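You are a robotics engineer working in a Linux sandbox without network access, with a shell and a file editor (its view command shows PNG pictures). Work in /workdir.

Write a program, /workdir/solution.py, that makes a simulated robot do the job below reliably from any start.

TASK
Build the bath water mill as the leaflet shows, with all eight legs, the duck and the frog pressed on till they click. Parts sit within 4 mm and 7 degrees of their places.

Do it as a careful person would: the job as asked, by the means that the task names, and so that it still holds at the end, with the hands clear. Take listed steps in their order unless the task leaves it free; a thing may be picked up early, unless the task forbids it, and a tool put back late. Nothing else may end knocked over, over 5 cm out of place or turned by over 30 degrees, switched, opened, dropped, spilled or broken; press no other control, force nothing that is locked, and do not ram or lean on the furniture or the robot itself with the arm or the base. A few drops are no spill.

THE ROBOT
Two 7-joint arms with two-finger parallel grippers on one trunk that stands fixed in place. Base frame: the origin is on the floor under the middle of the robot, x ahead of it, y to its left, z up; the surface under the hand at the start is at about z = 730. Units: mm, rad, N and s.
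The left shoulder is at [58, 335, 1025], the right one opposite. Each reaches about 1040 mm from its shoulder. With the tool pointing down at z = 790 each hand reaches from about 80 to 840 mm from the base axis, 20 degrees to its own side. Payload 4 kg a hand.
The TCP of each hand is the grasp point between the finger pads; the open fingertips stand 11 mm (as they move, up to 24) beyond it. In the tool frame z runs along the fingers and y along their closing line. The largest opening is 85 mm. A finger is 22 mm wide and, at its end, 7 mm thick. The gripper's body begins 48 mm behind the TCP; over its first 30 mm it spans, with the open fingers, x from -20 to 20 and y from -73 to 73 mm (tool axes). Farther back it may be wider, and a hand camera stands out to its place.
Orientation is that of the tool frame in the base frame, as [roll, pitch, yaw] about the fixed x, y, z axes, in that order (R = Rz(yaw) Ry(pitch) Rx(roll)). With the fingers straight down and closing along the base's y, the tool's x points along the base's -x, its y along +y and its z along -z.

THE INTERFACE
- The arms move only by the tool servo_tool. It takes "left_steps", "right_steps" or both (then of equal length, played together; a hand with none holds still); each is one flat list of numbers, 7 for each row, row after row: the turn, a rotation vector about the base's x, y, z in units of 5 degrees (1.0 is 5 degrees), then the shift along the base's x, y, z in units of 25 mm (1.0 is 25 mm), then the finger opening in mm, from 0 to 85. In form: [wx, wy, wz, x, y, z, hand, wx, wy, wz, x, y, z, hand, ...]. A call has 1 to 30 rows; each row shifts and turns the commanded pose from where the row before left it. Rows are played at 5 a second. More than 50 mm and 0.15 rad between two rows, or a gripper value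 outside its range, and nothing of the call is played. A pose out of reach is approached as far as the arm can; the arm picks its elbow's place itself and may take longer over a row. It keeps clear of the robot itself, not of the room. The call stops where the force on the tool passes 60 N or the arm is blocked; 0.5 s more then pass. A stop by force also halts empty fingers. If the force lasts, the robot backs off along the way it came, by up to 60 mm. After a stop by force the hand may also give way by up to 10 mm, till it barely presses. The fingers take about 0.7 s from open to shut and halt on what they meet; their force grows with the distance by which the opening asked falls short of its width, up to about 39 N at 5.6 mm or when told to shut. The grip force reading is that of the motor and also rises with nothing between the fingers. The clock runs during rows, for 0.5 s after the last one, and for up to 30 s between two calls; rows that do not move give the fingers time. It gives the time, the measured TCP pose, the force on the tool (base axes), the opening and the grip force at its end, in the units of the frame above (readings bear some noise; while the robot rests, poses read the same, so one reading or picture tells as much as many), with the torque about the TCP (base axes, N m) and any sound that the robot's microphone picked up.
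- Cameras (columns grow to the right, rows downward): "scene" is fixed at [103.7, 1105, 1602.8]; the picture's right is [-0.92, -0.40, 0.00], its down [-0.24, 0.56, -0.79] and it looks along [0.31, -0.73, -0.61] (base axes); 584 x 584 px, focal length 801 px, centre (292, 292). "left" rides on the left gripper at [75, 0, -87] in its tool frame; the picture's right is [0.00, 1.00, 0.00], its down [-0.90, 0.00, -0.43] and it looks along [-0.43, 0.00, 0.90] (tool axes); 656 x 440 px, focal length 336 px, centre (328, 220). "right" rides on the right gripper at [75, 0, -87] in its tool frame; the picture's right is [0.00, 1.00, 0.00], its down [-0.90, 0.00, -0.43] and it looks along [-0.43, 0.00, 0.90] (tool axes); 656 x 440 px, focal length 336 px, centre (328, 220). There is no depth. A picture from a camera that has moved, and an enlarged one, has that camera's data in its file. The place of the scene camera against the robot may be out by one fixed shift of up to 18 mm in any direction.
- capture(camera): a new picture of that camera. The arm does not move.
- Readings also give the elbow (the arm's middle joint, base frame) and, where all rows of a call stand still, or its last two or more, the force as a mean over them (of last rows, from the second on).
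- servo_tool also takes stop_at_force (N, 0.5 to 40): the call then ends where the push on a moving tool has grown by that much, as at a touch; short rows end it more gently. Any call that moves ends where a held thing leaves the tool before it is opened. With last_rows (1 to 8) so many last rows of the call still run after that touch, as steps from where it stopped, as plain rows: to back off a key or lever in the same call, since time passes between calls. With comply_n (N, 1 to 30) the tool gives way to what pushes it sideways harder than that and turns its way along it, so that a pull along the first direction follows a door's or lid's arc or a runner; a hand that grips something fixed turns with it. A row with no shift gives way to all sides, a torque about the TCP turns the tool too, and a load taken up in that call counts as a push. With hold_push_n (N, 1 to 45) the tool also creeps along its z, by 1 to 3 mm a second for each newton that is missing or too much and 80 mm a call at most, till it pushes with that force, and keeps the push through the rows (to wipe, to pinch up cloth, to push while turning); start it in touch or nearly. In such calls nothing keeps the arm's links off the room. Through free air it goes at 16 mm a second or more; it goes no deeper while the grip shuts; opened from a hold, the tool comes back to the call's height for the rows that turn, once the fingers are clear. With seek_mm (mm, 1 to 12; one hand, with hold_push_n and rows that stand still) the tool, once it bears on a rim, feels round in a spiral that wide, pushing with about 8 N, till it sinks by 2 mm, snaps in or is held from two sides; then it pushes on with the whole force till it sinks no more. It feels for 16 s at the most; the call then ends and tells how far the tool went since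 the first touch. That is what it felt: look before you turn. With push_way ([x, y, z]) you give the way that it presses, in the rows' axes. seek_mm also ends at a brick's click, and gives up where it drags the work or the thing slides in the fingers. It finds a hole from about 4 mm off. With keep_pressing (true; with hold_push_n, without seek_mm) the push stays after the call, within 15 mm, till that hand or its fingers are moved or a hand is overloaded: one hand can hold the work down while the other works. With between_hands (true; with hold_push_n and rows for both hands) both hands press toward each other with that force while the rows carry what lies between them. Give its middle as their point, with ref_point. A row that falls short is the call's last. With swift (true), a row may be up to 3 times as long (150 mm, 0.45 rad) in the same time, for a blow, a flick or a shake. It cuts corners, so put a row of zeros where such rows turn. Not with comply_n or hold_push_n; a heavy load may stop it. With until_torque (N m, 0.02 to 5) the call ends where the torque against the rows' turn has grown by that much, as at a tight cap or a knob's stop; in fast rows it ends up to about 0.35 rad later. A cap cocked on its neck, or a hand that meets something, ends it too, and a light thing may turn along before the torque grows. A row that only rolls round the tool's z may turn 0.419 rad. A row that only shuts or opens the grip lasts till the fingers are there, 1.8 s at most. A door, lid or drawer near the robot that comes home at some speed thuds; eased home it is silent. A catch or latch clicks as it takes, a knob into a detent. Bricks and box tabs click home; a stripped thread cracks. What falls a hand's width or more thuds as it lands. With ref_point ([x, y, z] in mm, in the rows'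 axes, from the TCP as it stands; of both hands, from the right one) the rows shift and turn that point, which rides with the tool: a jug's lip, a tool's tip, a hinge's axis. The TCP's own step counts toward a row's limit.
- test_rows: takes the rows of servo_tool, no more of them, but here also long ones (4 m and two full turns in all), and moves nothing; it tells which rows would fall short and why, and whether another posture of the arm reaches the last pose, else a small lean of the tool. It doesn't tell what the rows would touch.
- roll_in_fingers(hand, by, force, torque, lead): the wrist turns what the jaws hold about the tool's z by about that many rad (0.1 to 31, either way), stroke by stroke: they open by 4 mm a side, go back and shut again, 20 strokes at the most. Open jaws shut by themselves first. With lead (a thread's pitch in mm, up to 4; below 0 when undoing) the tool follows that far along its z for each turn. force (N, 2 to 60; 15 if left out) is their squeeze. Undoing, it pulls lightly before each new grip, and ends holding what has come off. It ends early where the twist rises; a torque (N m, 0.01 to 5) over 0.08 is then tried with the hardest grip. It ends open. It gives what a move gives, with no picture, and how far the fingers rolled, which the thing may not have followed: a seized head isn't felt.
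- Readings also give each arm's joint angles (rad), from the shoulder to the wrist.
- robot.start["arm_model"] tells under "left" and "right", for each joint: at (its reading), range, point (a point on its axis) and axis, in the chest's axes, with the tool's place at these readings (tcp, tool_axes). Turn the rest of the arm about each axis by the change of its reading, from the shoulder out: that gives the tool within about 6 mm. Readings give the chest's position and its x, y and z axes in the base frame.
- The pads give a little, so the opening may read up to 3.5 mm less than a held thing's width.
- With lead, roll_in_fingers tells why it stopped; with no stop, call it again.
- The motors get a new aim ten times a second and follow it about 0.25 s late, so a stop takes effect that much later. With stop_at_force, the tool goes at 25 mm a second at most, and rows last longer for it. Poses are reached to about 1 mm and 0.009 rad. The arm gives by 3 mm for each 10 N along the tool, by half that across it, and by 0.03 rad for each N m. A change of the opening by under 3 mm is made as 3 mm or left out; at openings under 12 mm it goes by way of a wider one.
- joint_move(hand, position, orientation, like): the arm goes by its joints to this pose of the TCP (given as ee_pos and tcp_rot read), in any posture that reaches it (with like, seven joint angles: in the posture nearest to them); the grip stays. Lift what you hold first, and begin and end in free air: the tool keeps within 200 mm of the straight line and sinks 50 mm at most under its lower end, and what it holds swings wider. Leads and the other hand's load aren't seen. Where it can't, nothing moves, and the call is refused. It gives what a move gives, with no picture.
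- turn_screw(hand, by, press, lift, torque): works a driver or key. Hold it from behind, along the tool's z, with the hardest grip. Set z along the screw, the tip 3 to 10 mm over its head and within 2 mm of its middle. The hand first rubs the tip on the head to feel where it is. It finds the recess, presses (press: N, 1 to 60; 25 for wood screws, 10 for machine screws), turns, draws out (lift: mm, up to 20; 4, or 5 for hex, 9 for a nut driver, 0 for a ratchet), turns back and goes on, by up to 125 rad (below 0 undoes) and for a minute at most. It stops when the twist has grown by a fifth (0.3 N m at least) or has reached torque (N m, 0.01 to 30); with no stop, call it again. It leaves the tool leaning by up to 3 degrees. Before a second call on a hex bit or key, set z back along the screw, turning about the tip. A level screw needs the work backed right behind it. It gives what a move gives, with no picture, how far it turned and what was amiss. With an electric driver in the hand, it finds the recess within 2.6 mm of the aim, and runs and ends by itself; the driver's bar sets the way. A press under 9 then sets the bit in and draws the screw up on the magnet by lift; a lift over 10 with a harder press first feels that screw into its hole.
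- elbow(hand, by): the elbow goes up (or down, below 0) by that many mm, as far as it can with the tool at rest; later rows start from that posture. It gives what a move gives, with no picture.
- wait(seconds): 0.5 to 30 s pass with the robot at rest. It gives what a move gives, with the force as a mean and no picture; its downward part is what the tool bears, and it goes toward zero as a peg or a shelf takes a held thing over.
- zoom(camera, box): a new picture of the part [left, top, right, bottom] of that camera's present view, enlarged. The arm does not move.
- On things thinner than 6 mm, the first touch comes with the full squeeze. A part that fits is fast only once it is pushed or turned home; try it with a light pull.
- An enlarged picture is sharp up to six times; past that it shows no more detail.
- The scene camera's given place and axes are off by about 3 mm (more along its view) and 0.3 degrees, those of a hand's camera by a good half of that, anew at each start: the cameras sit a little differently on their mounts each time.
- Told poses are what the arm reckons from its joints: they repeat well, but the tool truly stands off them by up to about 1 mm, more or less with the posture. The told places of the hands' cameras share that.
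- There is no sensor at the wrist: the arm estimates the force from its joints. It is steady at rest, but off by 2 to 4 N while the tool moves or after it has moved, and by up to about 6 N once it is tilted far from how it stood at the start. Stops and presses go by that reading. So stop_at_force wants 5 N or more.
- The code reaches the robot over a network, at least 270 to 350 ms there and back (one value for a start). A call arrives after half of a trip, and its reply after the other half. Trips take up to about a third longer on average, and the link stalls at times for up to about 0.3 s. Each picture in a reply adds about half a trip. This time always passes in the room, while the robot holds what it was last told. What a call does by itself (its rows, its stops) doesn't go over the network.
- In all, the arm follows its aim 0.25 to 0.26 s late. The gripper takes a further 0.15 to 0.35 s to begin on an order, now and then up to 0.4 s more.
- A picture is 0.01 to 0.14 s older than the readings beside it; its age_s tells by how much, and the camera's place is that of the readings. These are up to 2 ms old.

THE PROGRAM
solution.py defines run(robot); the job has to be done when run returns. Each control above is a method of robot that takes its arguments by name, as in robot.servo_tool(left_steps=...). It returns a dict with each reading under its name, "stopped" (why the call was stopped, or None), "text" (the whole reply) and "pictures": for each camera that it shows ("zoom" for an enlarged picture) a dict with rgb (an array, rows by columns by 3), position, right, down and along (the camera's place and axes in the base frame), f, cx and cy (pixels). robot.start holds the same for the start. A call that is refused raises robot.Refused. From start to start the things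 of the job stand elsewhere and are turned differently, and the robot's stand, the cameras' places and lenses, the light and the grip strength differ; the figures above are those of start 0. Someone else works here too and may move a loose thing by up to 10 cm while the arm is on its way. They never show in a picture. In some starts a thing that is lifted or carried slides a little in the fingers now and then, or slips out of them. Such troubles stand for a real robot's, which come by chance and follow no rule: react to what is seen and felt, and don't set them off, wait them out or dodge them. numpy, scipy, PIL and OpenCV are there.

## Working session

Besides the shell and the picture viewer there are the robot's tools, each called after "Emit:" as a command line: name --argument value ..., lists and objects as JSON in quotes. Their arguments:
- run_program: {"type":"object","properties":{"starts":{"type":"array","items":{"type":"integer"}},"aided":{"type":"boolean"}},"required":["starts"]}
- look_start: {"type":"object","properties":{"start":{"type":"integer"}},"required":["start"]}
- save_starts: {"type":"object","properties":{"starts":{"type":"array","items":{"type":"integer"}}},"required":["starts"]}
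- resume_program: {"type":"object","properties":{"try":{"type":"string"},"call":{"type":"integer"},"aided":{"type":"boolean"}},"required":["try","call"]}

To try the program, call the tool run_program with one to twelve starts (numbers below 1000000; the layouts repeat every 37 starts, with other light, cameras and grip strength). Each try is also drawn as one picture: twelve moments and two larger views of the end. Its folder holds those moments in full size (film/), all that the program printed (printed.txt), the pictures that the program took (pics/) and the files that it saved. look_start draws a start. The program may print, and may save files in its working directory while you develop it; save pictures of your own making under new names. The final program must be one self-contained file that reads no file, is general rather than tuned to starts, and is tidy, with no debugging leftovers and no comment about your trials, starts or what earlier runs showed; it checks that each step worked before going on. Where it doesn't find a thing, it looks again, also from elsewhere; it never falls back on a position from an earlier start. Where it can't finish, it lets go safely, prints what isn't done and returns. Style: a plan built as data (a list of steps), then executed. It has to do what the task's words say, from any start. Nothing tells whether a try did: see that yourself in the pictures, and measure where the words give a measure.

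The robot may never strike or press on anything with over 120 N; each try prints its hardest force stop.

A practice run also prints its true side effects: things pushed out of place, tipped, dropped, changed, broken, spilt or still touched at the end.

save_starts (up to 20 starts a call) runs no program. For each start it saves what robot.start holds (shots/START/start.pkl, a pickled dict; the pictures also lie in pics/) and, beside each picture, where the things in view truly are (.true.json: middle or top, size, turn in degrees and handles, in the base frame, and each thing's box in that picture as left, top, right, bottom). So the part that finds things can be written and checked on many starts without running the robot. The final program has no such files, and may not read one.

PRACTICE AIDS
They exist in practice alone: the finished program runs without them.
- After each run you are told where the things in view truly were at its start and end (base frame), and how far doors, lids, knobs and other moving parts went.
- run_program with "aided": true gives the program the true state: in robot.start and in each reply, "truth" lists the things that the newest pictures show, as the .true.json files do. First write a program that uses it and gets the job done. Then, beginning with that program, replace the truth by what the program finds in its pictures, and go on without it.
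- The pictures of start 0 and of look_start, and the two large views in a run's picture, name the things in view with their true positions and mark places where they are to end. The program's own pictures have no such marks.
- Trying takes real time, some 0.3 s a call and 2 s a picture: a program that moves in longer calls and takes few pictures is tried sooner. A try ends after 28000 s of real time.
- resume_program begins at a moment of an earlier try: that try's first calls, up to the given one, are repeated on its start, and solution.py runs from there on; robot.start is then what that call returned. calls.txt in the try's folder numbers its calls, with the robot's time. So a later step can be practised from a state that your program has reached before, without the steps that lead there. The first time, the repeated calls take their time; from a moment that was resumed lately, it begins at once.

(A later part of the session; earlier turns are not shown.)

```bash
cd /workdir; cat src/70_job.py
```

```text
# ---------------------------------------------------------------- the job

class Step:
    """One part to put on: the leaflet's step, the kind of part, its seat on the base and whether it clicks."""

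    def __init__(self, number, kind, at, clicks=False, facing=0):
        self.number, self.kind, self.seat, self.clicks = number, kind, pose(at, turn(EZ, facing)), clicks


POSTS = [(x, y + CENTRE_LINE) for x, y in CORNERS]
BEAM_LEVEL = BASE_TOP + LEG_LENGTH
DECK_LEVEL = BEAM_LEVEL + BEAM_HEIGHT + LEG_LENGTH
HOPPER_LEVEL = DECK_LEVEL + DECK_THICKNESS - HOPPER_STEM
PLAN = [
    *(Step(2, RED_LEG, (x, y, BASE_TOP), clicks=True) for x, y in POSTS),
    *(Step(3, BEAM, (0, CENTRE_LINE + y, BEAM_LEVEL)) for y in (-BEAM_GAP, BEAM_GAP)),
    Step(4, ORANGE_WHEEL, (-NOTCH, CENTRE_LINE, BEAM_LEVEL + AXLE_SEAT)),
    Step(4, PINK_WHEEL, (NOTCH, CENTRE_LINE, BEAM_LEVEL + AXLE_SEAT)),
    *(Step(5, GREEN_LEG, (x, y, BEAM_LEVEL + BEAM_HEIGHT), clicks=True) for x, y in POSTS),
    Step(6, DECK, (0, CENTRE_LINE, DECK_LEVEL)),
    *(Step(7, HOPPER, (x, CENTRE_LINE, HOPPER_LEVEL)) for x in (-HOPPER_HOLE, HOPPER_HOLE)),
    Step(8, FROG, (*FROG_STUD, BASE_TOP), clicks=True, facing=-90),
    Step(8, DUCK, (0, CENTRE_LINE, DECK_LEVEL + PEDESTAL), clicks=True, facing=-90),
]

TRIES, PLACE_MM, PLACE_DEGREES = 14, 4.5, 6


class Stuck(Exception):
    """The job cannot go on."""


class Job(Bench):
    """Carries out a plan."""

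    def __init__(self, robot, plan):
        super().__init__(robot)
        self.plan = plan

    def seat(self, step):
        return self.base.pose @ step.seat

    def to_do(self):
        return [step for step in self.plan if not any(t.step is step for t in self.things)]

    def on_mill(self, thing):
        return np.all(np.abs(point(inverse(self.base.pose), thing.middle)[:2]) < (128, 83))

    def is_home(self, thing, where, step):
        """Whether a part, seen at that pose, is as the step wants it."""
        mm, degrees = apart(nearest_twin(thing.kind, self.seat(step), where), where)
        return thing.clicked and mm < 2 * PLACE_MM if step.clicks else mm < PLACE_MM and degrees < PLACE_DEGREES

    def book(self, thing, step):
        thing.step, thing.pose = step, nearest_twin(thing.kind, self.seat(step), thing.pose)

    # -- choosing

    def options(self, thing, *gone):
        return Options(self.hands, self.relief(*gone), self.relief(thing, *gone), thing)

    def parts_for(self, step):
        return [t for t in self.loose() if t.kind is step.kind]

    def choose(self, step, parts, *gone):
        """The best move that takes one of these parts to the step's seat, or to a rest on the way there."""
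        seat, options = self.seat(step), [self.options(t, *gone) for t in parts]
        moves = [o.direct(seat) for o in options]
        if min((m.cost for m in moves if m), default=np.inf) > 2 * REGRASP:
            options.sort(key=lambda o: o.picks.min())
            moves += [o.by_rest(self.table, seat) for o in options[:2]]
        return min(filter(None, moves), key=lambda m: m.cost, default=None)

    def put_aside(self, thing):
        return self.options(thing).by_rest(self.table)

    def make_room(self, step, enough):
        """A move that takes away a loose thing near the step's seat or parts; with enough, one that frees the way."""
        parts = self.parts_for(step)
        spots = np.concatenate([apply(t.pose, t.shape.corners) for t in parts] + [self.seat(step)[None, :3, 3]])
        gaps = {t: t.shape.beyond(spots, t.pose).min() for t in self.loose() if t not in parts}
        for thing in sorted((t for t in gaps if gaps[t] < 90), key=gaps.get):
            if self.put_aside(thing) and (not enough or self.choose(step, parts, thing)):
                self.inspect(thing)
                move = self.put_aside(thing)
                if move:
                    return move
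        return None

    def tidy_mill(self, step):
        """Looks at loose parts on the mill: books those that are home, and gives a move for one that isn't."""
        for thing in [t for t in self.loose() if self.on_mill(t)]:
            self.inspect(thing)
            home = [s for s in self.to_do() if s.kind is thing.kind and self.is_home(thing, thing.pose, s)]
            if home:
                self.book(thing, home[0])
                continue
            thing.clicked = False
            wanted = thing.kind is step.kind and step in self.to_do()
            move = (wanted and self.choose(step, [thing])) or self.put_aside(thing)
            if move:
                return move
        return None

    def next_move(self, step):
        """A move towards a step, planned on a close look at the part that it takes; None if no part can be taken."""
        parts, seen = self.parts_for(step), []
        if not parts:
            raise Lost(f'no loose {step.kind.name} is known')
        while True:
            move = self.choose(step, seen[-1:]) or self.choose(step, parts)
            unseen = [t for t in ([move.thing] if move else parts) if t not in seen]
            if not unseen:
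                return move
            seen.append(unseen[0])
            self.inspect(unseen[0], move and move.hand)

    def next_push(self, step):
        pushes = [best_push(self.hands, self.relief(), self.relief(t), self.table, t) for t in self.parts_for(step)]
        return min(filter(None, pushes), key=lambda push: push.cost, default=None)

    # -- handling

    def headway(self, tool):
        """How far above a pose the open hand is clear of everything."""
        heights = np.arange(40, 200, 10)
        room = self.relief().clearance(shifted(tool, np.outer(heights - 8, EZ)), hand_skin(WIDE))
        return heights[np.argmax(room > 4)]

    def confirm(self, hand, thing):
        """A last look from above the grasp, which makes sure that the part still lies there."""
        views, others = [hand.view(thing.middle, thing.shape.reach + 15)], self.known(thing)
        found = fit(thing.shape, thing.pose, views, others, (1.5, 1.5, 1.5, 1.5, 1.5, 0.5), COARSE[1:], slack=0.2)
        rival = refine(thing.kind, thing.pose, views, others, spread=(1.5, 1.5, 30, 30, 30, 0.5))
        moved = rival.share > found.share + 0.1 and not thing.kind.alike(rival.pose, thing.pose, 4, 10)
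        if moved or (found.count > 40 and found.share < 0.35):
            thing.pose = rival.pose if moved else thing.pose
            raise Mishap(f'the {thing.kind.name} has moved')
        thing.pose = found.pose

    def pick_up(self, move):
        hand, thing = move.hand, move.thing
        self.park(hand.other)
        if move.rest is None and hand.other.bias is None:
            self.look_at_mill(hand)
        hand.fingers(WIDE)
        goal = thing.pose @ move.grasp
        self.travel(hand, shifted(goal, self.headway(goal) * EZ))
        self.confirm(hand, thing)
        goal, hand.gap = thing.pose @ move.grasp, min(move.gap, RELEASE_GAP)
        hand.fingers(move.width + 2 * move.gap)
        hand.go(shifted(goal, 30 * EZ), guard=10)
        if not hand.glide(goal, 3, guard=7) and apart(hand.tool, goal)[0] > 2.5:
            hand.shunned.append(goal)
            raise Mishap(f'the fingers met something by the {thing.kind.name}')
        hand.fingers(0)
        if not -7 < hand.width - move.width < 6:
            hand.shunned.append(goal)
            hand.fingers(max(move.width, hand.width) + 2 * move.gap)
            raise Mishap(f'the fingers missed the {thing.kind.name}')
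        hand.held, hand.grip = thing, pinched(thing.kind, inverse(hand.tool) @ thing.pose, inverse(move.grasp))
        hand.first_grip, hand.first_width, hand.source = hand.grip, hand.width, thing.pose
        hand.rise(12, 4)
        hand.rise(40)
        self.measure(hand, [hand.view()])

    def push_free(self, push):
        """Pushes a part that the fingers cannot get round into the open."""
        _, hand, thing, start, way = push
        self.park(hand.other)
        hand.fingers(0)
        self.travel(hand, shifted(start, 30 * EZ), guard=10)
        hand.go(start, 3, guard=7)
        hand.shunned.append(start)
        hand.glide(shifted(start, STROKE * way), 3, guard=8)
        thing.pose = shifted(thing.pose, max((hand.tool[:3, 3] - start[:3, 3]) @ way - RUN_UP, 0) * way)
        hand.glide(shifted(hand.tool, -RUN_UP * way), 4, guard=8)
        hand.rise(self.headway(hand.tool))
        hand.fingers(WIDE)

    def measure(self, hand, views):
        """Finds how the held part sits in the fingers, which it may have slid in; tells whether it was seen."""
        thing = hand.held
        regripped = abs(hand.width - hand.first_width) > 2
        found, slid = fit_in_hand(thing, hand.tool, hand.first_grip, views, self.known(thing), regripped)
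        if found.share < 0.25:
            return False
        thing.pose, hand.grip = found.pose, inverse(hand.tool) @ found.pose
        if slid and len(views) > 1:
            hand.first_grip = hand.grip
        return True

    def holding_pose(self, hand, targets):
        """The best tool pose that has the held part at one of the targets, or None."""
        grasp = Grasps(inverse(hand.grip)[None], np.array([hand.width + 1]), np.zeros(1), None)
        cost, twin, _ = grasp_costs([hand], self.relief(), targets, hand.held.kind.twins, grasp, (hand.gap - 1,), 35)
        k = cost.argmin()
        return targets[k] @ hand.held.kind.twins[twin.flat[k]] @ grasp.pose[0] if np.isfinite(cost.flat[k]) else None

    def let_go(self, hand):
        hand.held = None
        hand.fingers(hand.width + 2 + 2 * hand.gap)
        hand.rise(15, 4)
        hand.rise(self.headway(hand.tool))
        hand.fingers(WIDE)

    def set_down(self, hand, rest=None):
        """Leaves the held part at a rest; without one, or if that can't be, at any; else where it came from."""
        thing = hand.held
        goal = None if rest is None else self.holding_pose(hand, rest[None])
        if goal is None:
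            goal = self.holding_pose(hand, rest_poses(thing.kind, self.relief(), self.table))
        if goal is None:
            goal = hand.source @ inverse(hand.grip)
        rest = goal @ hand.grip
        self.travel(hand, shifted(goal, 30 * EZ), guard=10)
        self.measure(hand, [hand.view()])
        goal, unloaded = nearest_twin(thing.kind, rest, thing.pose) @ inverse(hand.grip), hand.read('ft_force')[2]
        hand.shunned.append(goal)
        hand.go(shifted(goal, 14 * EZ), guard=8)
        hand.glide(shifted(goal, -2.5 * EZ), 1.2, guard=5)
        if hand.tool[2, 3] - goal[2, 3] > 3:
            hand.press(8)
        hand.ease_off(unloaded)
        self.let_go(hand)

    def line_up(self, hand, step, height):
        """Brings the held part to that height straight over its seat, by sight; gives the tool pose that seats it."""
        thing = hand.held
        for _ in range(6):
            if not self.measure(hand, self.watch(hand)):
                raise Mishap(f'the {thing.kind.name} is not to be seen in the fingers')
            target = nearest_twin(thing.kind, self.seat(step), thing.pose)
            miss = apply(shifted(target, height * EZ), thing.shape.corners) - apply(thing.pose, thing.shape.corners)
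            goal = target @ inverse(hand.grip)
            if np.all(np.abs(miss) < (0.6, 0.6, 1.5)):
                break
            hand.go(shifted(goal, height * EZ), 4, guard=8)
        return goal

    def slide_on(self, hand, goal, seek):
        """Lowers the held part till it is seated, feeling for the way in if it catches; tells whether it is."""
        hand.glide(goal, 1.2, guard=6)
        for short, options in ((2.5, {}), (5, {'seek_mm': seek})):
            if hand.tool[2, 3] - goal[2, 3] > short and not hand.held.clicked:
                hand.press(10, **options)
        return hand.held.clicked or abs(hand.tool[2, 3] - goal[2, 3]) < 5

    def fit_part(self, hand, step):
        """Puts the held part on its seat, and presses it home if it is one that clicks."""
        thing, rise = hand.held, HANDLING[step.kind].rise
        goal = self.holding_pose(hand, self.seat(step)[None])
        if goal is None:
            raise Mishap(f'the {thing.kind.name} is not held fit for its seat')
        self.travel(hand, shifted(goal, (rise + 14) * EZ), guard=10)
        for seek in (2.5, 3.5, 4.5):
            goal, unloaded = self.line_up(hand, step, rise), hand.read('ft_force')[2]
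            seated = self.slide_on(hand, goal, seek)
            for newtons in (22, 28, 34) if seated and step.clicks else ():
                if not thing.clicked:
                    hand.press(newtons)
            hand.ease_off(unloaded)
            if thing.clicked or (seated and not step.clicks):
                self.let_go(hand)
                return self.check(hand, thing, step)
            hand.go(shifted(goal, (rise + 2) * EZ), 4)
        hand.shunned.append(goal)
        hand.other.bias = None
        raise Mishap(f'the {thing.kind.name} does not go onto its seat')

    def check(self, hand, placed, step):
        """Books the part if it is seen on its seat; so too the topmost of the parts that are only laid on."""
        views = self.watch(hand)
        self.book(placed, step)
        laid = [t for t in self.built()[1:] if not t.step.clicks]
        laid = [t for t in laid if t.step.number == max(u.step.number for u in laid) and t is not placed]
        for thing in [placed] + laid:
            found = fit(thing.shape, thing.pose, views, self.known(thing), (3, 3, 3, 2, 2, 2), depth=0.005)
            home = found.share > 0.35 and self.is_home(thing, found.pose, thing.step)
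            if (thing is placed or found.count > 100) and not home:
                thing.step, thing.pose = None, found.pose

    def recover(self, lost):
        """Gets the hands free and empty after a mishap."""
        for hand in self.hands:
            if hand.held is not None and hand.held.clicked:
                self.let_go(hand)
            hand.back_off(40)
            if hand.held is not None:
                self.measure(hand, [hand.view()])
        if lost:
            self.survey()
        for hand in self.hands:
            if hand.held is not None:
                self.park(hand.other)
                self.set_down(hand)

    def advance(self, step):
        """Makes one move towards a step."""
        move = self.tidy_mill(step)
        if move is None and step not in self.to_do():
            return
        move = (move or self.next_move(step) or self.make_room(step, enough=True) or self.next_push(step)
                or self.make_room(step, enough=False))
        if move is None:
            raise Lost(f'no way to take a {step.kind.name}')
        if isinstance(move, Push):
            self.push_free(move)
            return
        self.pick_up(move)
        if move.rest is None:
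            self.fit_part(move.hand, step)
        else:
            self.set_down(move.hand, move.rest)

    def execute(self):
        """Works through the plan in the leaflet's order; like parts go to their farthest seats first."""
        self.survey()
        if self.base.pose is None:
            raise Stuck('the base is not to be found')
        groups = itertools.groupby(self.plan, lambda step: step.kind)
        self.plan = [step for _, group in groups for step in sorted(group, key=lambda s: -self.seat(s)[0, 3])]
        tries, trouble, known = Counter(), None, 0
        while self.to_do():
            step = self.to_do()[0]
            tries[step] += 1
            if tries[step] > TRIES:
                raise Stuck(f'the {step.kind.name} would not go on')
            try:
                if trouble:
                    self.recover(isinstance(trouble, Lost) or len(self.known()) < known)
                trouble, known = None, len(self.known())
                self.advance(step)
            except Mishap as mishap:
                trouble = mishap
                print(f'Step {step.number}: {mishap}.')

    def withdraw(self):
        """Puts down what is still held, in the end on whatever is under it, and takes the hands clear."""
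        for hand in self.hands:
            for attempt in range(4):
                with contextlib.suppress(Mishap):
                    if hand.held is not None and attempt < 2:
                        self.recover(False)
                    elif hand.held is not None:
                        below = shifted(hand.tool, (TABLE - hand.tool[2, 3]) * EZ)
                        if not hand.glide(below, 4, guard=6):
                            self.let_go(hand)
                    if hand.post is not None:
                        self.park(hand)


def run(robot):
    job = Job(robot, PLAN)
    try:
        job.execute()
    except (Stuck, Mishap) as trouble:
        print(f'Stopped: {trouble}.')
    job.withdraw()
    for step in job.to_do():
        print(f'Not done: step {step.number}, the {step.kind.name}.')
    if not job.to_do():
        print('The mill is built.')
```

```bash
cd /workdir; cat src/46_hand.py src/44_grasps.py
```

```text
# ---------------------------------------------------------------- one hand

DOWN = np.diag([-1.0, 1, -1])
ARMS_APART, HEADROOM, HIGH, WIDE = 170, 80, 995, 85


class Mishap(Exception):
    """Something went otherwise than planned."""


class Lost(Mishap):
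    """Things are not where they were."""


class Refusal(Mishap):
    """The robot would not make a move."""


class Hand:
    def __init__(self, robot, side, readings):
        self.robot, self.side, self.readings = robot, side, readings
        self.sign = 1 if side == 'left' else -1
        chest = pose(readings['chest position'], np.array(readings['chest axes']).T)
        self.chain = Chain(readings['arm_model'][side], chest)
        first = readings['pictures'][side]
        self.mount, self.gain, self.lens = camera_mount(first), wood_gain([first]), first
        self.other = None
        self.opening, self.gap = WIDE, None  # the opening asked for, and how far each finger may open to let go
        self.held, self.grip = None, None  # the part in the fingers, and its pose in the tool frame
        self.first_grip, self.first_width = None, None  # that pose and the opening before any sliding
        self.source = None  # where the held part lay
        self.post, self.post_bones = None, None  # where the hand waits, and where its arm is then
        self.bias = None  # how far its camera is out at the post, against that of the other hand
        self.shunned = []  # tool poses that are better not tried again

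    def read(self, name):
        return np.array(self.readings[f'{self.side}_{name}'])

    @property
    def tool(self):
        return pose(self.read('ee_pos'), Rotation.from_euler('xyz', self.read('tcp_rot')).as_matrix())

    @property
    def width(self):
        return round(float(self.read('grip_width')))

    @property
    def posture(self):
        return self.read('joint angles')

    @property
    def bones(self):
        return self.chain.bones(self.tool, self.read('elbow'))

    @property
    def body(self):
        """The hand's skin, with what it holds."""
        own = hand_skin(5 * round(self.width / 5))
        if self.held is None:
            return own
        load = apply(self.grip, self.held.shape.skin)
        return Skin(np.r_[own.points, load], np.r_[own.coarseness, np.full(len(load), 3)])

    def ease(self, tools, headroom=HEADROOM):
        """How awkward each tool pose is (inf: out of reach), and the best swivel for it."""
        q, room, elbows = self.chain.postures(tools)
        higher, more_room, _ = self.chain.postures(shifted(tools, headroom * EZ))
        room = np.minimum(room, more_room) * (np.abs(higher - q).max(-1) < 1.2) * (elbows[..., 2] > TABLE + 230)
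        cost = np.where(room > 0.08, 0.12 / np.clip(room, 0.08, 0.6) - 0.2, np.inf)
        cost += 0.3 * (SWIVELS + 0.6 * self.sign) ** 2
        rows, swivel = np.arange(len(tools)), cost.argmin(1)
        cost, bones = cost[rows, swivel], self.chain.bones(tools, elbows[rows, swivel])
        cost[bones[:, 6:, 0].min(1) < 160] = np.inf
        if self.other.post is not None:
            cost[separation(bones + 50 * EZ, self.other.post_bones) < ARMS_APART + 10] = np.inf
        for tool in self.shunned:
            aside = np.linalg.norm(tools[:, :2, 3] - tool[:2, 3], axis=1)
            cost += 3 * ((aside < 20) & (apart(tools, tool)[1] < 20))
        return cost, swivel

    def call(self, control, **arguments):
        try:
            reply = getattr(self.robot, control)(**arguments)
        except self.robot.Refused as refusal:
            raise Refusal(f'{control} was refused: {refusal}') from None
        self.readings.update(reply)
        if self.held is not None:
            self.held.pose = self.tool @ self.grip
            self.held.clicked |= any('heard' in line and 'snap' in line for line in reply['text'].splitlines())
            if self.width < 8 and not self.held.clicked:
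                lost, self.held = self.held, None
                lost.pose = None
                raise Mishap(f'the {lost.kind.name} slipped out')
        return reply

    def play(self, steps, **options):
        """Plays rows of a turn (rad) and a shift (mm); tells whether all of them ran."""
        rows = np.c_[steps / np.repeat([np.radians(5), 25], 3), np.full(len(steps), self.opening)]
        calls = ({f'{self.side}_steps': rows[i:i + 30].ravel().tolist(), **options} for i in range(0, len(rows), 30))
        return not any(self.call('servo_tool', **arguments)['stopped'] for arguments in calls)

    def glide(self, goal, pace=25, guard=None):
        """Goes straight to a pose, by pace mm a row; tells whether it did so without a touch of guard N."""
        here = self.tool
        step = np.r_[log_rot(goal[:3, :3] @ here[:3, :3].T), goal[:3, 3] - here[:3, 3]]
        count = int(max(np.linalg.norm(step[:3]) / 0.08, np.linalg.norm(step[3:]) / pace)) + 1
        return self.play(np.tile(step / count, (count, 1)), **({'stop_at_force': guard} if guard else {}))

    def go(self, goal, pace=25, guard=None):
        """Glides to a pose that ought to be free."""
        free = self.glide(goal, pace, guard)
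        if free and max(apart(self.tool, goal)) > 2:
            free = self.glide(goal, pace, guard)
        if not free or max(apart(self.tool, goal)) > 5:
            self.shunned.append(goal)
            raise Mishap(f'the {self.side} hand fell short')

    def rise(self, mm, pace=15):
        self.glide(shifted(self.tool, mm * EZ), pace)

    def back_off(self, mm):
        """Rises, unless the hand is high already or the other arm is over it."""
        if self.tool[2, 3] < HIGH and separation(self.bones + mm * EZ, self.other.bones) > ARMS_APART - 20:
            self.rise(mm)

    def swing(self, path):
        """Follows a line of postures by the joints, in shorter pieces if that is refused; tells whether it did."""
        tool = self.chain.forward(path[-1])[0]
        try:
            reply = self.call('joint_move', hand=self.side, position=tool[:3, 3].tolist(), like=path[-1].tolist(),
                              orientation=Rotation.from_matrix(tool[:3, :3]).as_euler('xyz').tolist())
        except Refusal:
            return len(path) > 7 and all(map(self.swing, np.array_split(path, 2)))
        if reply['stopped']:
            raise Mishap(f'the {self.side} arm was stopped: {reply["stopped"]}')
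        return True

    def fingers(self, opening):
        if min(opening, WIDE) != self.opening:
            self.opening = float(min(opening, WIDE))
            self.play(np.zeros((1, 6)))
            self.play(np.zeros((2, 6)))

    def press(self, newtons, **options):
        self.play(np.zeros((9, 6)), hold_push_n=newtons, push_way=[0, 0, -1], **options)

    def ease_off(self, unloaded):
        """Rises till the tool hardly presses, given what the upward force read in free air."""
        for _ in range(3):
            push = self.read('ft_force')[2] - unloaded
            if push > 5:
                self.rise(0.35 * push, 4)

    def picture(self, at=None, radius=None):
        """A new picture, and where the hands are; with at, it is enlarged to show that radius round this point."""
        control, arguments = 'capture', {}
        if at is not None:
            local, size = point(inverse(self.tool @ self.mount), at), np.array(self.lens['rgb'].shape[1::-1])
            scale = self.lens['f'] / max(local[2], 1)
            half = size * max(radius * scale / size[1], 0.11)
            if half[1] < 0.45 * size[1]:
                middle = np.clip(local[:2] * scale + (self.lens['cx'], self.lens['cy']), half, size - half)
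                control, arguments = 'zoom', {'box': np.r_[middle - half, middle + half].tolist()}
        picture = self.call(control, camera=self.side, **arguments)['pictures']['zoom' if arguments else self.side]
        return dict(picture, hands=[([s for s, _ in gripper(hand.width)], hand.tool) for hand in (self, self.other)])

    def view(self, at=None, radius=None):
        return self.view_of(self.picture(at, radius))

    def view_of(self, picture):
        view = View(picture, camera_of(picture) @ inverse(MOUNT) @ self.mount, self.gain)
        view.hands = [s for solids, tool in picture['hands'] for s in silhouettes(solids, tool, view)]
        return view


def separation(bones, others):
    return np.linalg.norm(bones[..., None, :] - others, axis=-1).min((-1, -2))


def viewpoints(target, distances, slopes, headings=np.arange(0, 360, 30), twists=np.arange(0, 360, 45)):
    """Tool poses whose camera looks at the target from these slopes off the vertical; at twist 0 it is underneath."""
    distance, slope, azimuth, twist = grid(distances, slopes, headings, twists).T
    rot = turn(EZ, azimuth) @ turn(EY, slope) @ turn(EZ, twist + 90) @ DOWN
    return pose(target - distance[:, None] * rot[:, :, 2], rot) @ inverse(MOUNT)


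# ---------------------------------------------------------------- ways to hold the parts

Grasps = namedtuple('Grasps', 'pose width cost firm')
Handling = namedtuple('Handling', 'grasps axis rests rise flat')


def pinches(width, close, spots, leans, depths, toward=-EZ, turns=ONCE, cost=0.0, firm=True):
    """Tool poses in a part's frame. The fingers point along toward, leant about their closing line, and their tips
    pass a spot by some depth. Later spots cost more. Only a firm grasp serves to fit the part."""
    found = []
    for (k, spot), lean, depth, y, t in itertools.product(enumerate(spots), leans, depths, (close, -close), turns):
        z = turn(close, lean) @ toward
        tool = t @ pose(spot + (depth - tip(width)) * z, np.array([np.cross(y, z), y, z]).T)
        found.append((tool, width, cost + 0.15 * k + 0.15 * (max(depths) - depth), firm))
    return found


def handling(found, axis=None, lying=(), rise=15, flat=True):
    """axis: the grasps go all round it. lying: leans about x at which the part rests, besides upright.
    rise: how far above its seat the part is still free of it. flat: the pads square it up."""
    return Handling(Grasps(*map(np.array, zip(*found))), axis, turn(EX, np.array([0, *lying])), rise, flat)


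def on_axis(*heights):
    return np.outer(heights, EZ)


def duck_pinches(spin):
    """Grasps across the oval body of a duck that has toppled; oblique ones hold badly."""
    close = turn(EZ, spin) @ EX
    width, cost = 2 * round(np.linalg.norm(close * (21.6, 16.2, 0))), 6 * np.sin(np.radians(2 * spin)) ** 4
    return pinches(width, close, on_axis(21), (50, 60, 72, 90, 125), (3.5, 7), cost=cost, firm=False)


BEAM_SPOTS = (0, -18, 18, -66, 66)
LEG_HANDLING = handling(
    pinches(21, EX, on_axis(34, 41), (0, 15, 30), (8,))
    + pinches(21, EX, on_axis(30, 38, 22, 45, 14), (35, 45, 55, 65), (1.5, 4, 7))
    + pinches(21, EX, on_axis(26, 38, 14, 47, 3), (75, 90, 110, 130, 155), (4, 7.5), firm=False)
    + pinches(61, EZ, on_axis(30.5), (0,), (6, 8.5), EY, cost=1, firm=False),
    axis=EZ, lying=[90])
WHEEL_HANDLING = handling(
    pinches(36, EY, on_axis(22), (0,), (2, 7))
    + pinches(72, EX, [16.7 * EY], (-30, -45, -60), (8,), cost=1, firm=False),
    axis=EY, rise=18)
BEAM_HANDLING = handling(
    pinches(18, EY, grid(BEAM_SPOTS, [0], [12]), (-40, -25, -12, 0, 12, 25, 40), (1, 4, 8))
    + pinches(23, EZ, grid(BEAM_SPOTS, [0], [11.5]), (-25, 0, 25), (1, 6), EY, firm=False)
    + pinches(10, EX, grid((-SPAN, SPAN), [4], [32.3]), (45, 55), (-1.5, 0), cost=1, firm=False),
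    lying=[90])
DECK_HANDLING = handling(
    pinches(24, EX, on_axis(17), (0, 12, 24, 36, 48), (0, 2.5, 5, 7), turns=spins(EZ, 30)[:6]),
    axis=EZ)
HOPPER_HANDLING = handling(
    pinches(54, EX, on_axis(45), (0, 15, 30, 45), (8, 12))
    + pinches(54, EX, on_axis(45), (60, 75, 95, 115, 135), (2, 6, 10), firm=False),
    axis=EZ, lying=[67], rise=19)
FROG_HANDLING = handling(
    pinches(34, EX, on_axis(21), (0, 14, 18, 23, 30), (7,), turns=spins(EZ, 20))
    + pinches(34, EX, on_axis(21), (42, 58, 90, 125), (8,), turns=spins(EZ, 30), firm=False),
    axis=EZ, lying=[90, -90], flat=False)
DUCK_HANDLING = handling(
    pinches(32, EY, on_axis(22), (-45, -30, -15, 0, 15, 30, 45), (3, 5, 9))
    + [grasp for spin in range(0, 360, 15) for grasp in duck_pinches(spin)],
    lying=[90, -90], flat=False)
HANDLING = {RED_LEG: LEG_HANDLING, GREEN_LEG: LEG_HANDLING, ORANGE_WHEEL: WHEEL_HANDLING, PINK_WHEEL: WHEEL_HANDLING,
            BEAM: BEAM_HANDLING, DECK: DECK_HANDLING, HOPPER: HOPPER_HANDLING, FROG: FROG_HANDLING, DUCK: DUCK_HANDLING}


def levelling(kind, where):
    """The turn about a round part's axis that lays its x level."""
    axis = HANDLING[kind].axis
    turns = ONCE if axis is None else spins(axis, 1)
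    return turns[np.abs((where @ turns)[:, 2, 0]).argmin()]


def pinched(kind, grip, meant):
    """A part's pose in the tool frame once the fingers have centred it and squared it up as the grasp meant."""
    where = grip
    if HANDLING[kind].flat:
        axis = HANDLING[kind].axis
        side = meant[1, :3]
        if axis is not None and abs(side @ axis) < 0.5:
            along = grip[:3, :3] @ axis
            where = turned(grip, align(along, along * (1, 0, 1)), 20 * EZ)
        else:
            where = turned(grip, align(grip[:3, :3] @ side, EY), 20 * EZ)
    return shifted(where, (point(meant, kind.shape.middle) - point(where, kind.shape.middle)) * EY)


def fit_in_hand(thing, tool, grip, views, others, regripped):
    """The fit of a part that was gripped so, and whether it has slid from there between the pads.

    One view alone is easily mistaken about a long slide, so it takes a poor fit or regripped (the fingers have
    changed their opening since) to look for one.
    """
    axes = tool[:3, :3]
    if HANDLING[thing.kind].flat:
        spread, wide = (0.7, 1, 0.7, 2, 0.6, 2), (0.7, 15, 0.7, 12, 0.6, 12)
    else:
        spread, wide = (4.5, 4.5, 4.5, 1.5, 1, 1.5), (12, 45, 12, 9, 1, 9)
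    kept = fit(thing.shape, tool @ grip, views, others, spread, COARSE, axes, slack=0.2, depth=0.005)

    def slid_from(start):
        return fit(thing.shape, start, views, others, wide, (14, *COARSE), axes, slack=0.2, depth=0.005)

    best = slid_from(thing.pose)
    if regripped or kept.share < 0.3 or len(views) > 1:
        down = unit(axes[2, 1] * axes[:, 1] - EZ)
        starts = [shifted(thing.pose, mm * way) for way in (down, axes[:, 2]) for mm in (15, 30)]
        starts += [turned(thing.pose, turn(axes[:, 1], degrees), point(tool, 15 * EZ)) for degrees in (-30, 30)]
        far = max(map(slid_from, starts), key=lambda found: found.share * (found.count > 60))
        if far.count > 60 and far.share > max(0.55, best.share + 0.1, kept.share + 0.3):
            best = far
    slid = best.share > kept.share + 0.2 / len(views)
    return best if slid else kept, slid


def nearest_twin(kind, target, where):
    """The pose nearest to where in which the part would be the same as at the target."""
    twins = target @ kind.twins
    twin = twins[apart(twins, where)[1].argmin()]
    if len(twins) <= 2:
        return twin
    axis = HANDLING[kind].axis
    return pose(twin[:3, 3], align(where[:3, :3] @ axis, twin[:3, :3] @ axis) @ where[:3, :3])
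```

```bash
cd /workdir; cat src/60_bench.py src/42_relief.py src/40_chain.py
```

```text
# ---------------------------------------------------------------- the table as the robot knows it

CONTENTS = [LEAFLET, BASE, LEG_BOARD, WHEEL_BOARD, DECK, ORANGE_WHEEL, PINK_WHEEL, BEAM, BEAM, HOPPER, HOPPER, DUCK,
            *[RED_LEG] * 4, *[GREEN_LEG] * 4, FROG]
HOVERS = np.array([25, 50, 80, 110, 140, 180, 230])


class Bench:
    """Keeps track of all things, looks at them, and moves the hands through free air."""

    def __init__(self, robot):
        readings = dict(robot.start)
        self.hands = [Hand(robot, side, readings) for side in ('left', 'right')]
        self.hands[0].other, self.hands[1].other = self.hands[1], self.hands[0]
        self.things = [Thing(kind) for kind in CONTENTS]
        self.base, self.table, self.surveys = self.things[CONTENTS.index(BASE)], None, 0

    def known(self, *without):
        return [t for t in self.things if t.pose is not None and t not in without]

    def loose(self):
        return [t for t in self.known() if t.kind in HANDLING and t.step is None]

    def built(self):
        return [self.base] + [t for t in self.things if t.step is not None]

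    def relief(self, *without):
        return Relief(self.known(*without, *(hand.held for hand in self.hands)))

    def put_mill(self, where):
        change = where @ inverse(self.base.pose)
        for thing in self.built():
            thing.pose = change @ thing.pose
        self.base.pose = where

    # -- moving

    def hovers(self, hand, relief, tool, like):
        """Free ways out from a tool pose, up or up and back: (length, pose, the posture there nearest to like)."""
        found = [(0, tool, like)]
        for way, extra in ((EZ, 0), (unit(EZ - 1.5 * tool[:3, 2] * (1, 1, 0)), 20)):
            tools = shifted(tool, np.outer(HOVERS, way))
            postures, room, _ = hand.chain.postures(tools)
            nearest = (np.abs(postures - like).sum(-1) + 99 * (room < 0.05)).argmin(1)
            track = shifted(tool, np.outer(np.arange(0, HOVERS[-1] + 1, 5), way))
            free = np.minimum.accumulate(relief.clearance(track, hand.body))
            found += [(mm + extra, tools[i], postures[i, k]) for i, (mm, k) in enumerate(zip(HOVERS, nearest))
                      if room[i, k] > 0.05 and np.abs(postures[i, k] - like).max() < 1.2
                      and (not extra or (way[2] < 0.98 and free[mm // 5] >= free[0]))]
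        return found

    def is_free(self, hand, relief, path, spare=15):
        """Whether a line of postures keeps off the other arm and the trunk, and so many mm above all things."""
        tools, elbows, _ = hand.chain.forward(path)
        bones = hand.chain.bones(tools, elbows)
        least = min(ARMS_APART - 35 + spare, separation(hand.bones, hand.other.bones) - 5)
        return (separation(bones, hand.other.bones).min() > least and bones[:, 6:, 0].min() > 115 + spare
                and relief.clearance(shifted(tools, -spare * EZ), hand.body).min() > 4)

    def route(self, hand, relief, tool, posture, goal):
        """The lowest way up, across by the joints and down to a pose: (pose to rise to, posture to go to), or None."""
        postures, room, _ = hand.chain.postures(goal[None])
        swivel = hand.ease(goal[None], 0)[1][0]
        ends = self.hovers(hand, relief, goal, postures[0, swivel]) if room[0, swivel] > 0.05 else []
        pairs = itertools.product(self.hovers(hand, relief, tool, posture), ends)
        for (_, above, start), (_, _, end) in sorted(pairs, key=lambda pair: pair[0][0] + pair[1][0]):
            if self.is_free(hand, relief, line(start, end)):
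                return above, end
        return None

    def routes(self, hand, relief, goal):
        """One route to a pose, or else two by way of a place high up, or none."""
        direct = self.route(hand, relief, hand.tool, hand.posture, goal)
        if direct:
            return [direct]
        places = grid((480, 380), (0, -130, 130), [1060]) + goal[1, 3] * EY
        for via in [*pose(places, goal[:3, :3]), pose((430, 280 * hand.sign, 1080), DOWN)]:
            first = self.route(hand, relief, hand.tool, hand.posture, via)
            second = first and self.route(hand, relief, hand.chain.forward(first[1])[0], first[1], goal)
            if second:
                return [first, second]
        return []

    def cross(self, hand, relief, above, end):
        """Follows a route; tells whether it could."""
        if apart(hand.tool, above)[0] > 5:
            hand.glide(above)
        path = line(hand.posture, end)
        pieces = np.array_split(path[1:], int(np.abs(end - hand.posture)[:6].max() / 0.9) + 1)
        return self.is_free(hand, relief, path, 5) and all(map(hand.swing, pieces))

    def unwind(self, hand, relief):
        """Rises a little, and brings the arm into a roomy posture for the same tool pose."""
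        hand.back_off(30)
        (postures,), (room,), _ = hand.chain.postures(hand.tool[None])
        for k in np.argsort(0.05 * np.abs(postures - hand.posture).sum(1) - np.minimum(room, 0.3)):
            path = line(hand.posture, postures[k])
            if room[k] > 0 and self.is_free(hand, relief, path, 5) and hand.swing(path[-1:]):
                return

    def travel(self, hand, goal, guard=None):
        """Takes a hand to a pose, from above."""
        relief = self.relief()
        for _ in range(4):
            routes = self.routes(hand, relief, goal)
            if routes and all(self.cross(hand, relief, *route) for route in routes):
                return hand.go(goal, guard=guard)
            self.unwind(hand, relief)
        hand.shunned.append(goal)
        raise Mishap(f'no free way for the {hand.side} hand')

    def choose_posts(self):
        """Each hand's post is off to its side, from where its camera sees the mill."""
        for hand in self.hands:
            headings = hand.sign * np.arange(85, 126, 10)
            tools = viewpoints(self.base.middle + 70 * EZ, (480, 560, 640), (52, 60), headings, twists=(0,))
            outward = hand.sign * tools[:, 1, 3]
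            hand.other.post, kept = None, hand.other.post
            cost, swivel = hand.ease(tools, 0)
            hand.other.post = kept
            low = self.relief().clearance(shifted(tools, -60 * EZ), hand_skin(WIDE)) < 4
            k = np.argmin(cost + np.abs(outward - 430) / 60 + 9 * low)
            hand.post, hand.bias = tools[k], None
            hand.post_bones = hand.chain.bones(tools[k], hand.chain.postures(tools[k:k + 1])[2][0, swivel[k]])

    def park(self, hand):
        if max(apart(hand.tool, hand.post)) > 8:
            self.travel(hand, hand.post)
        if hand.held is None:
            hand.fingers(WIDE)

    # -- looking

    def overview(self):
        """Pictures from a lattice of places high over the table, a little elsewhere each time."""
        free = [hand for hand in self.hands if hand.held is None]
        dx, dy = [(0, 0), (-50, 70), (40, -60)][self.surveys % 3]
        columns = (450, 150) if len(free) == 2 else (400, 140, -80)
        places = [(x, y) for k, x in enumerate((310, 460, 610)) for y in (columns if k % 2 == 0 else columns[::-1])]
        views = []
        for hand in self.hands:
            if self.surveys:
                self.park(hand)
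            else:
                hand.go(pose((450, 450 * hand.sign, HIGH + 20), DOWN), 45)
        for hand in free:
            pictures = []
            for x, y in places:
                goal = pose((x + dx, (y + dy) * hand.sign, HIGH), DOWN)
                if self.surveys and not pictures:
                    self.travel(hand, goal)
                hand.glide(goal, 45)
                pictures.append(hand.picture())
            if self.surveys:
                self.park(hand)
            else:
                hand.gain = wood_gain(pictures)
                hand.glide(pose((450, 450 * hand.sign, HIGH + 20), DOWN), 45)
            views += map(hand.view_of, pictures)
        self.surveys += 1
        return views

    def take_stock(self, views):
        """Finds again what was known, and searches for the rest."""
        votes = Votes(views, 92 + max([t.middle[2] - TABLE for t in self.built()[1:]], default=0))
        self.table = self.table or votes.table()
        votes.keep_over(self.table)
        held = [hand.held for hand in self.hands]
        for thing in self.things:
            if thing.step is None and thing not in held:
                self.locate(thing, views, votes)
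            if thing.pose is not None:
                votes.strike_out(thing)
        for thing in self.loose():
            if thing not in held:
                thing.pose = refine(thing.kind, thing.pose, views, self.known(thing), COARSE[2:]).pose

    def locate(self, thing, views, votes):
        """Looks for a thing where it was last seen, and else all over the table."""
        kind, found = thing.kind, None
        others = self.known(thing) if thing is not self.base else self.known(*self.built())
        if thing.pose is not None:
            found = refine(kind, thing.pose, views, self.known(thing))
            if found.count < 30 or (kind not in HANDLING and thing is not self.base):
                return
        if found is None or found.share < 0.7 * kind.sure:
            again = search(kind, votes, views, others)
            if found is None or found.share < kind.sure / 2 or (again and again.share > found.share):
                found = again
        if thing is not self.base:
            thing.pose = found and found.pose
        elif found and len(self.built()) > 1:
            self.put_mill(nearest_twin(BASE, found.pose, thing.pose))
        elif found:
            thing.pose = front_forward(found.pose, views)

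    def survey(self):
        """Looks over the whole table, again from elsewhere while something is missing."""
        for _ in range(3):
            self.take_stock(self.overview())
            if self.base.pose is None:
                self.surveys = 0
                continue
            self.choose_posts()
            if all(t.pose is not None for t in self.things if t.kind in HANDLING):
                return

    def inspect(self, thing, hand=None):
        """Looks closely at a loose thing and its neighbours from two sides."""
        middle, views = thing.middle, []
        hand = hand or self.hands[int(middle[1] < 0)]
        tools = viewpoints(middle, thing.shape.reach + np.array([190, 280]), (26, 38))
        sights = (tools @ MOUNT)[:, :3, 3] - middle
        rays = middle + unit(sights)[:, None] * np.arange(20, 200, 6)[:, None]
        cost = 4 * (self.relief(thing).height(rays) > rays[..., 2]).any(1) + np.linalg.norm(sights, axis=1) / 40
        for _ in range(2):
            k = self.face(hand, tools, cost)
            views.append(hand.view(middle, thing.shape.reach + 35))
            cost += np.interp(angle(sights, sights[k]), (0, 44, 45), (12, 3, 0))
        near = sorted((t for t in self.loose() if np.linalg.norm(t.middle - middle) < thing.shape.reach + 35),
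                      key=lambda t: t is thing)
        for each in near:
            found = refine(each.kind, each.pose, views, self.known(each))
            if found.share > 0.6 * each.kind.sure and found.count > 40:
                each.pose = found.pose
            elif each is thing:
                thing.pose = None
                raise Mishap(f'the {thing.kind.name} is not where it was')

    def watch(self, hand):
        """The mill as this hand's camera and that of the other, at its post, see it; both views are brought into
        line. While the hand is empty it has the better view, and sets the other camera's bias."""
        mill, observer = self.built(), hand.other
        middle = self.base.middle + (max(t.middle[2] for t in mill) - TABLE + 25) / 2 * EZ
        views = [hand.view(), observer.view(middle, 145)]
        views[1].shift(0 if observer.bias is None else observer.bias)
        rigid = [t for t in mill if t.step is None or t.step.clicks]
        shape, others = joined([(t.shape, inverse(self.base.pose) @ t.pose) for t in rigid]), self.known(*rigid)
        start = shifted(self.base.pose, (TABLE - self.base.pose[2, 3]) * EZ)
        found = fit(shape, start, views[1:], others, FLAT)
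        if hand.held is None:
            slack, depth = (0.5, 3 if observer.bias is None else 1), 0.012
        else:
            slack, depth = (0.7, 0.4), 0.004
        found = fit(shape, found.pose, views, others, FLAT, COARSE[1:], slack=slack, depth=depth)
        if found.share < 0.45:
            raise Lost('the mill is not where it was')
        aside = found.drifts[0] * (1, 1, 0)  # the mill's height is known better than any view tells it
        views[1].shift(aside - found.drifts[1])
        for view, doubt in zip(views, found.doubts):
            view.doubt = doubt + 0.15 ** 2 * np.eye(3)
        if hand.held is None:
            observer.bias = (0 if observer.bias is None else observer.bias) + aside - found.drifts[1]
        self.put_mill(shifted(found.pose, aside))
        return views

    def face(self, hand, tools, extra=0):
        """Goes to the handiest of some viewpoints; tells which."""
        cost, swivel = hand.ease(tools, 0)
        cost += np.where(self.relief().clearance(shifted(tools, -25 * EZ), hand_skin(WIDE)) > 4, extra, np.inf)
        postures = hand.chain.postures(tools)[0][np.arange(len(tools)), swivel]
        k = np.argmin(cost + 0.6 * np.abs(postures - hand.posture).max(1))
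        self.park(hand.other)
        self.travel(hand, tools[k])
        return k

    def look_at_mill(self, hand):
        self.face(hand, viewpoints(self.base.middle + 30 * EZ, (290, 350), (15, 30)))
        return self.watch(hand)


# ---------------------------------------------------------------- keeping clear

ROOMY = 4.5
Skin = namedtuple('Skin', 'points coarseness')


@functools.lru_cache(None)
def hand_skin(width, gap=0):
    pieces = [(skin(part, 4 * k), k) for part, k in gripper(width, gap)]
    return Skin(np.concatenate([p for p, _ in pieces]), np.concatenate([np.full(len(p), k) for p, k in pieces]))


@functools.lru_cache(None)
def jaws_skin(width, gap):
    """The room that the pads sweep as they shut."""
    points = skin(solid(DARK, pad_corners((-width / 2 - gap, width / 2 + gap), tip(width))), 4)
    return Skin(points, np.ones(len(points)))


class Relief:
    """The height of all that stands on the table, a cell to the mm, grown sideways by each of some margins."""
    LOW, SIZE = np.array([0, -850]), np.array([1300, 1700])
    MARGINS = np.array([0, 1, 2, 3, 4, 6, 9, 13, 19, 27], 'f4')

    def __init__(self, things):
        top = np.full(self.SIZE, TABLE, 'f4')
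        for thing in things:
            for box, heights in self.patches(thing.shape, thing.pose.tobytes()):
                np.maximum(top[box], heights, out=top[box])
        self.layers = np.empty((len(self.MARGINS), top.size), 'f4')
        for margin in range(int(self.MARGINS[-1]) + 1):
            self.layers[self.MARGINS == margin] = top.ravel()
            top = cv2.dilate(top, cv2.getStructuringElement((cv2.MORPH_RECT, cv2.MORPH_CROSS)[margin % 2], (3, 3)))

    @classmethod
    @functools.lru_cache(60)
    def patches(cls, shape, where):
        found = []
        for part in shape.solids:
            part = moved(part, np.frombuffer(where).reshape(4, 4))
            cells = part.corners[:, :2] - cls.LOW
            low, high = np.clip([cells.min(0), cells.max(0) + 2], 0, cls.SIZE).astype(int)
            x, y = np.ogrid[low[0]:high[0], low[1]:high[1]]
            footprint, heights = np.zeros(high - low, 'u1'), np.full(high - low, part.corners[:, 2].max(), 'f4')
            if footprint.size:
                cv2.fillConvexPoly(footprint, cv2.convexHull((16 * (cells - low)[:, ::-1]).astype('i4')), 1, shift=4)
                for a, b, c, d in part.planes[part.planes[:, 2] > 0.15]:
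                    np.minimum(heights, -(a * (x + cls.LOW[0]) + d) / c - b * (y + cls.LOW[1]) / c, out=heights)
                found.append((tuple(map(slice, low, high)), heights * footprint))
        return found

    def cells(self, points):
        x, y = (np.clip(points[..., i] + (0.5 - self.LOW[i]), 0, self.SIZE[i] - 1).astype('i4') for i in (0, 1))
        return x * int(self.SIZE[1]) + y

    def height(self, points):
        return self.layers[0][self.cells(points)]

    def clearance(self, poses, body):
        """How far a body keeps off everything at each pose, in mm for each unit of its coarseness, up to ROOMY."""
        out = np.full(len(poses), ROOMY)
        points, wanted = body.points.astype('f4'), (ROOMY * body.coarseness).astype('f4')
        for first in range(0, len(poses), 200):
            at = apply(poses[first:first + 200].astype('f4'), points)
            cells = self.cells(at)
            i, k = np.nonzero(2 * (at[..., 2] - self.layers[-1][cells]) < wanted)
            room = np.minimum(self.MARGINS[:, None], 2 * (at[i, k, 2] - self.layers[:, cells[i, k]])).max(0)
            np.minimum.at(out, first + i, room / body.coarseness[k])
        return out


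# ---------------------------------------------------------------- arm kinematics

SWIVELS = np.radians(np.arange(-105, 106, 15))


def zyz(rot):
    """Euler angles about z, y, z with the middle one positive."""
    return np.stack([np.arctan2(rot[..., 1, 2], rot[..., 0, 2]), np.arccos(np.clip(rot[..., 2, 2], -1, 1)),
                     np.arctan2(rot[..., 2, 1], -rot[..., 2, 0])], -1)


def line(start, end):
    """The postures on the way from one to another."""
    return np.linspace(start, end, int(np.abs(end - start).max() / 0.05) + 2)


class Chain:
    """One arm as a ball-jointed shoulder, an elbow and a ball-jointed wrist."""

    def __init__(self, model, chest):
        self.at, self.limits = np.array(model['at']), np.array(model['range'])
        self.points, self.axes = apply(chest, model['point']), unit(model['axis']) @ chest[:3, :3].T
        self.tool = chest @ pose(model['tcp'], np.array(model['tool_axes']).T)
        links = self.links(np.zeros(7))
        self.signs = np.array([np.sign((links[i, :3, :3] @ self.axes[i])[2 - i % 2]) for i in range(7)])
        self.tool_at_zero = (links[6] @ self.tool)[:3, :3]
        self.shoulder = self.points[1]
        self.upper = np.linalg.norm(self.points[3] - self.points[1])
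        self.fore = np.linalg.norm(self.points[5] - self.points[3])
        self.hand = np.linalg.norm(self.tool[:3, 3] - self.points[5])

    def links(self, q):
        """How each link has moved from the start, for joint angles q."""
        out, total = [], np.eye(4)
        for i in range(7):
            rot = exp_rot(np.multiply.outer(q[..., i] - self.at[i], self.axes[i]))
            total = total @ pose(self.points[i] - rot @ self.points[i], rot)
            out.append(total)
        return np.stack(out, -3)

    def forward(self, q):
        """Tool pose, elbow and wrist for joint angles q."""
        links = self.links(q)
        return (links[..., 6, :, :] @ self.tool, point(links[..., 3, :, :], self.points[3]),
                point(links[..., 5, :, :], self.points[5]))

    def postures(self, tools):
        """For n tool poses, a posture for each swivel: joint angles, room to limits and stretched joints, elbows."""
        wrist = tools[:, :3, 3] - self.hand * tools[:, :3, 2] - self.shoulder
        span = np.linalg.norm(wrist, axis=1)[:, None, None]
        ahead = unit(wrist)[:, None]
        up = unit(EZ - ahead * ahead[..., 2:])
        out = up * np.cos(SWIVELS)[:, None] + np.cross(ahead, up) * np.sin(SWIVELS)[:, None]
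        lean = np.clip((self.upper ** 2 + span ** 2 - self.fore ** 2) / (2 * self.upper * span), -1, 1)
        upper = ahead * lean + out * np.sqrt(1 - lean ** 2)
        fore, hinge = unit(wrist[:, None] - self.upper * upper), np.cross(out, ahead)
        frames = [np.stack([np.cross(hinge, z), hinge, z], -1) for z in (upper, fore)]
        rest = np.swapaxes(frames[1], -1, -2) @ (tools[:, None, :3, :3] @ self.tool_at_zero.T)
        q = np.concatenate([zyz(frames[0]), np.radians(angle(upper, fore))[..., None], zyz(rest)], -1)
        q = (q * self.signs + np.pi) % (2 * np.pi) - np.pi
        room = np.minimum(q - self.limits[:, 0], self.limits[:, 1] - q)
        room[..., 1::2] = np.minimum(room[..., 1::2], np.abs(q[..., 1::2]) - (0.05, 0.25, 0.25))
        return q, room.min(-1), self.shoulder + self.upper * upper

    def bones(self, tools, elbows):
        """Points along the arm, from the middle of the upper arm to the TCP."""
        tcp = tools[..., :3, 3]
        joints = np.stack([(self.shoulder + elbows) / 2, elbows, tcp - self.hand * tools[..., :3, 2], tcp], -2)
        return np.stack([np.interp(np.arange(10) / 3, range(4), row) for row in np.eye(4)], 1) @ joints
```

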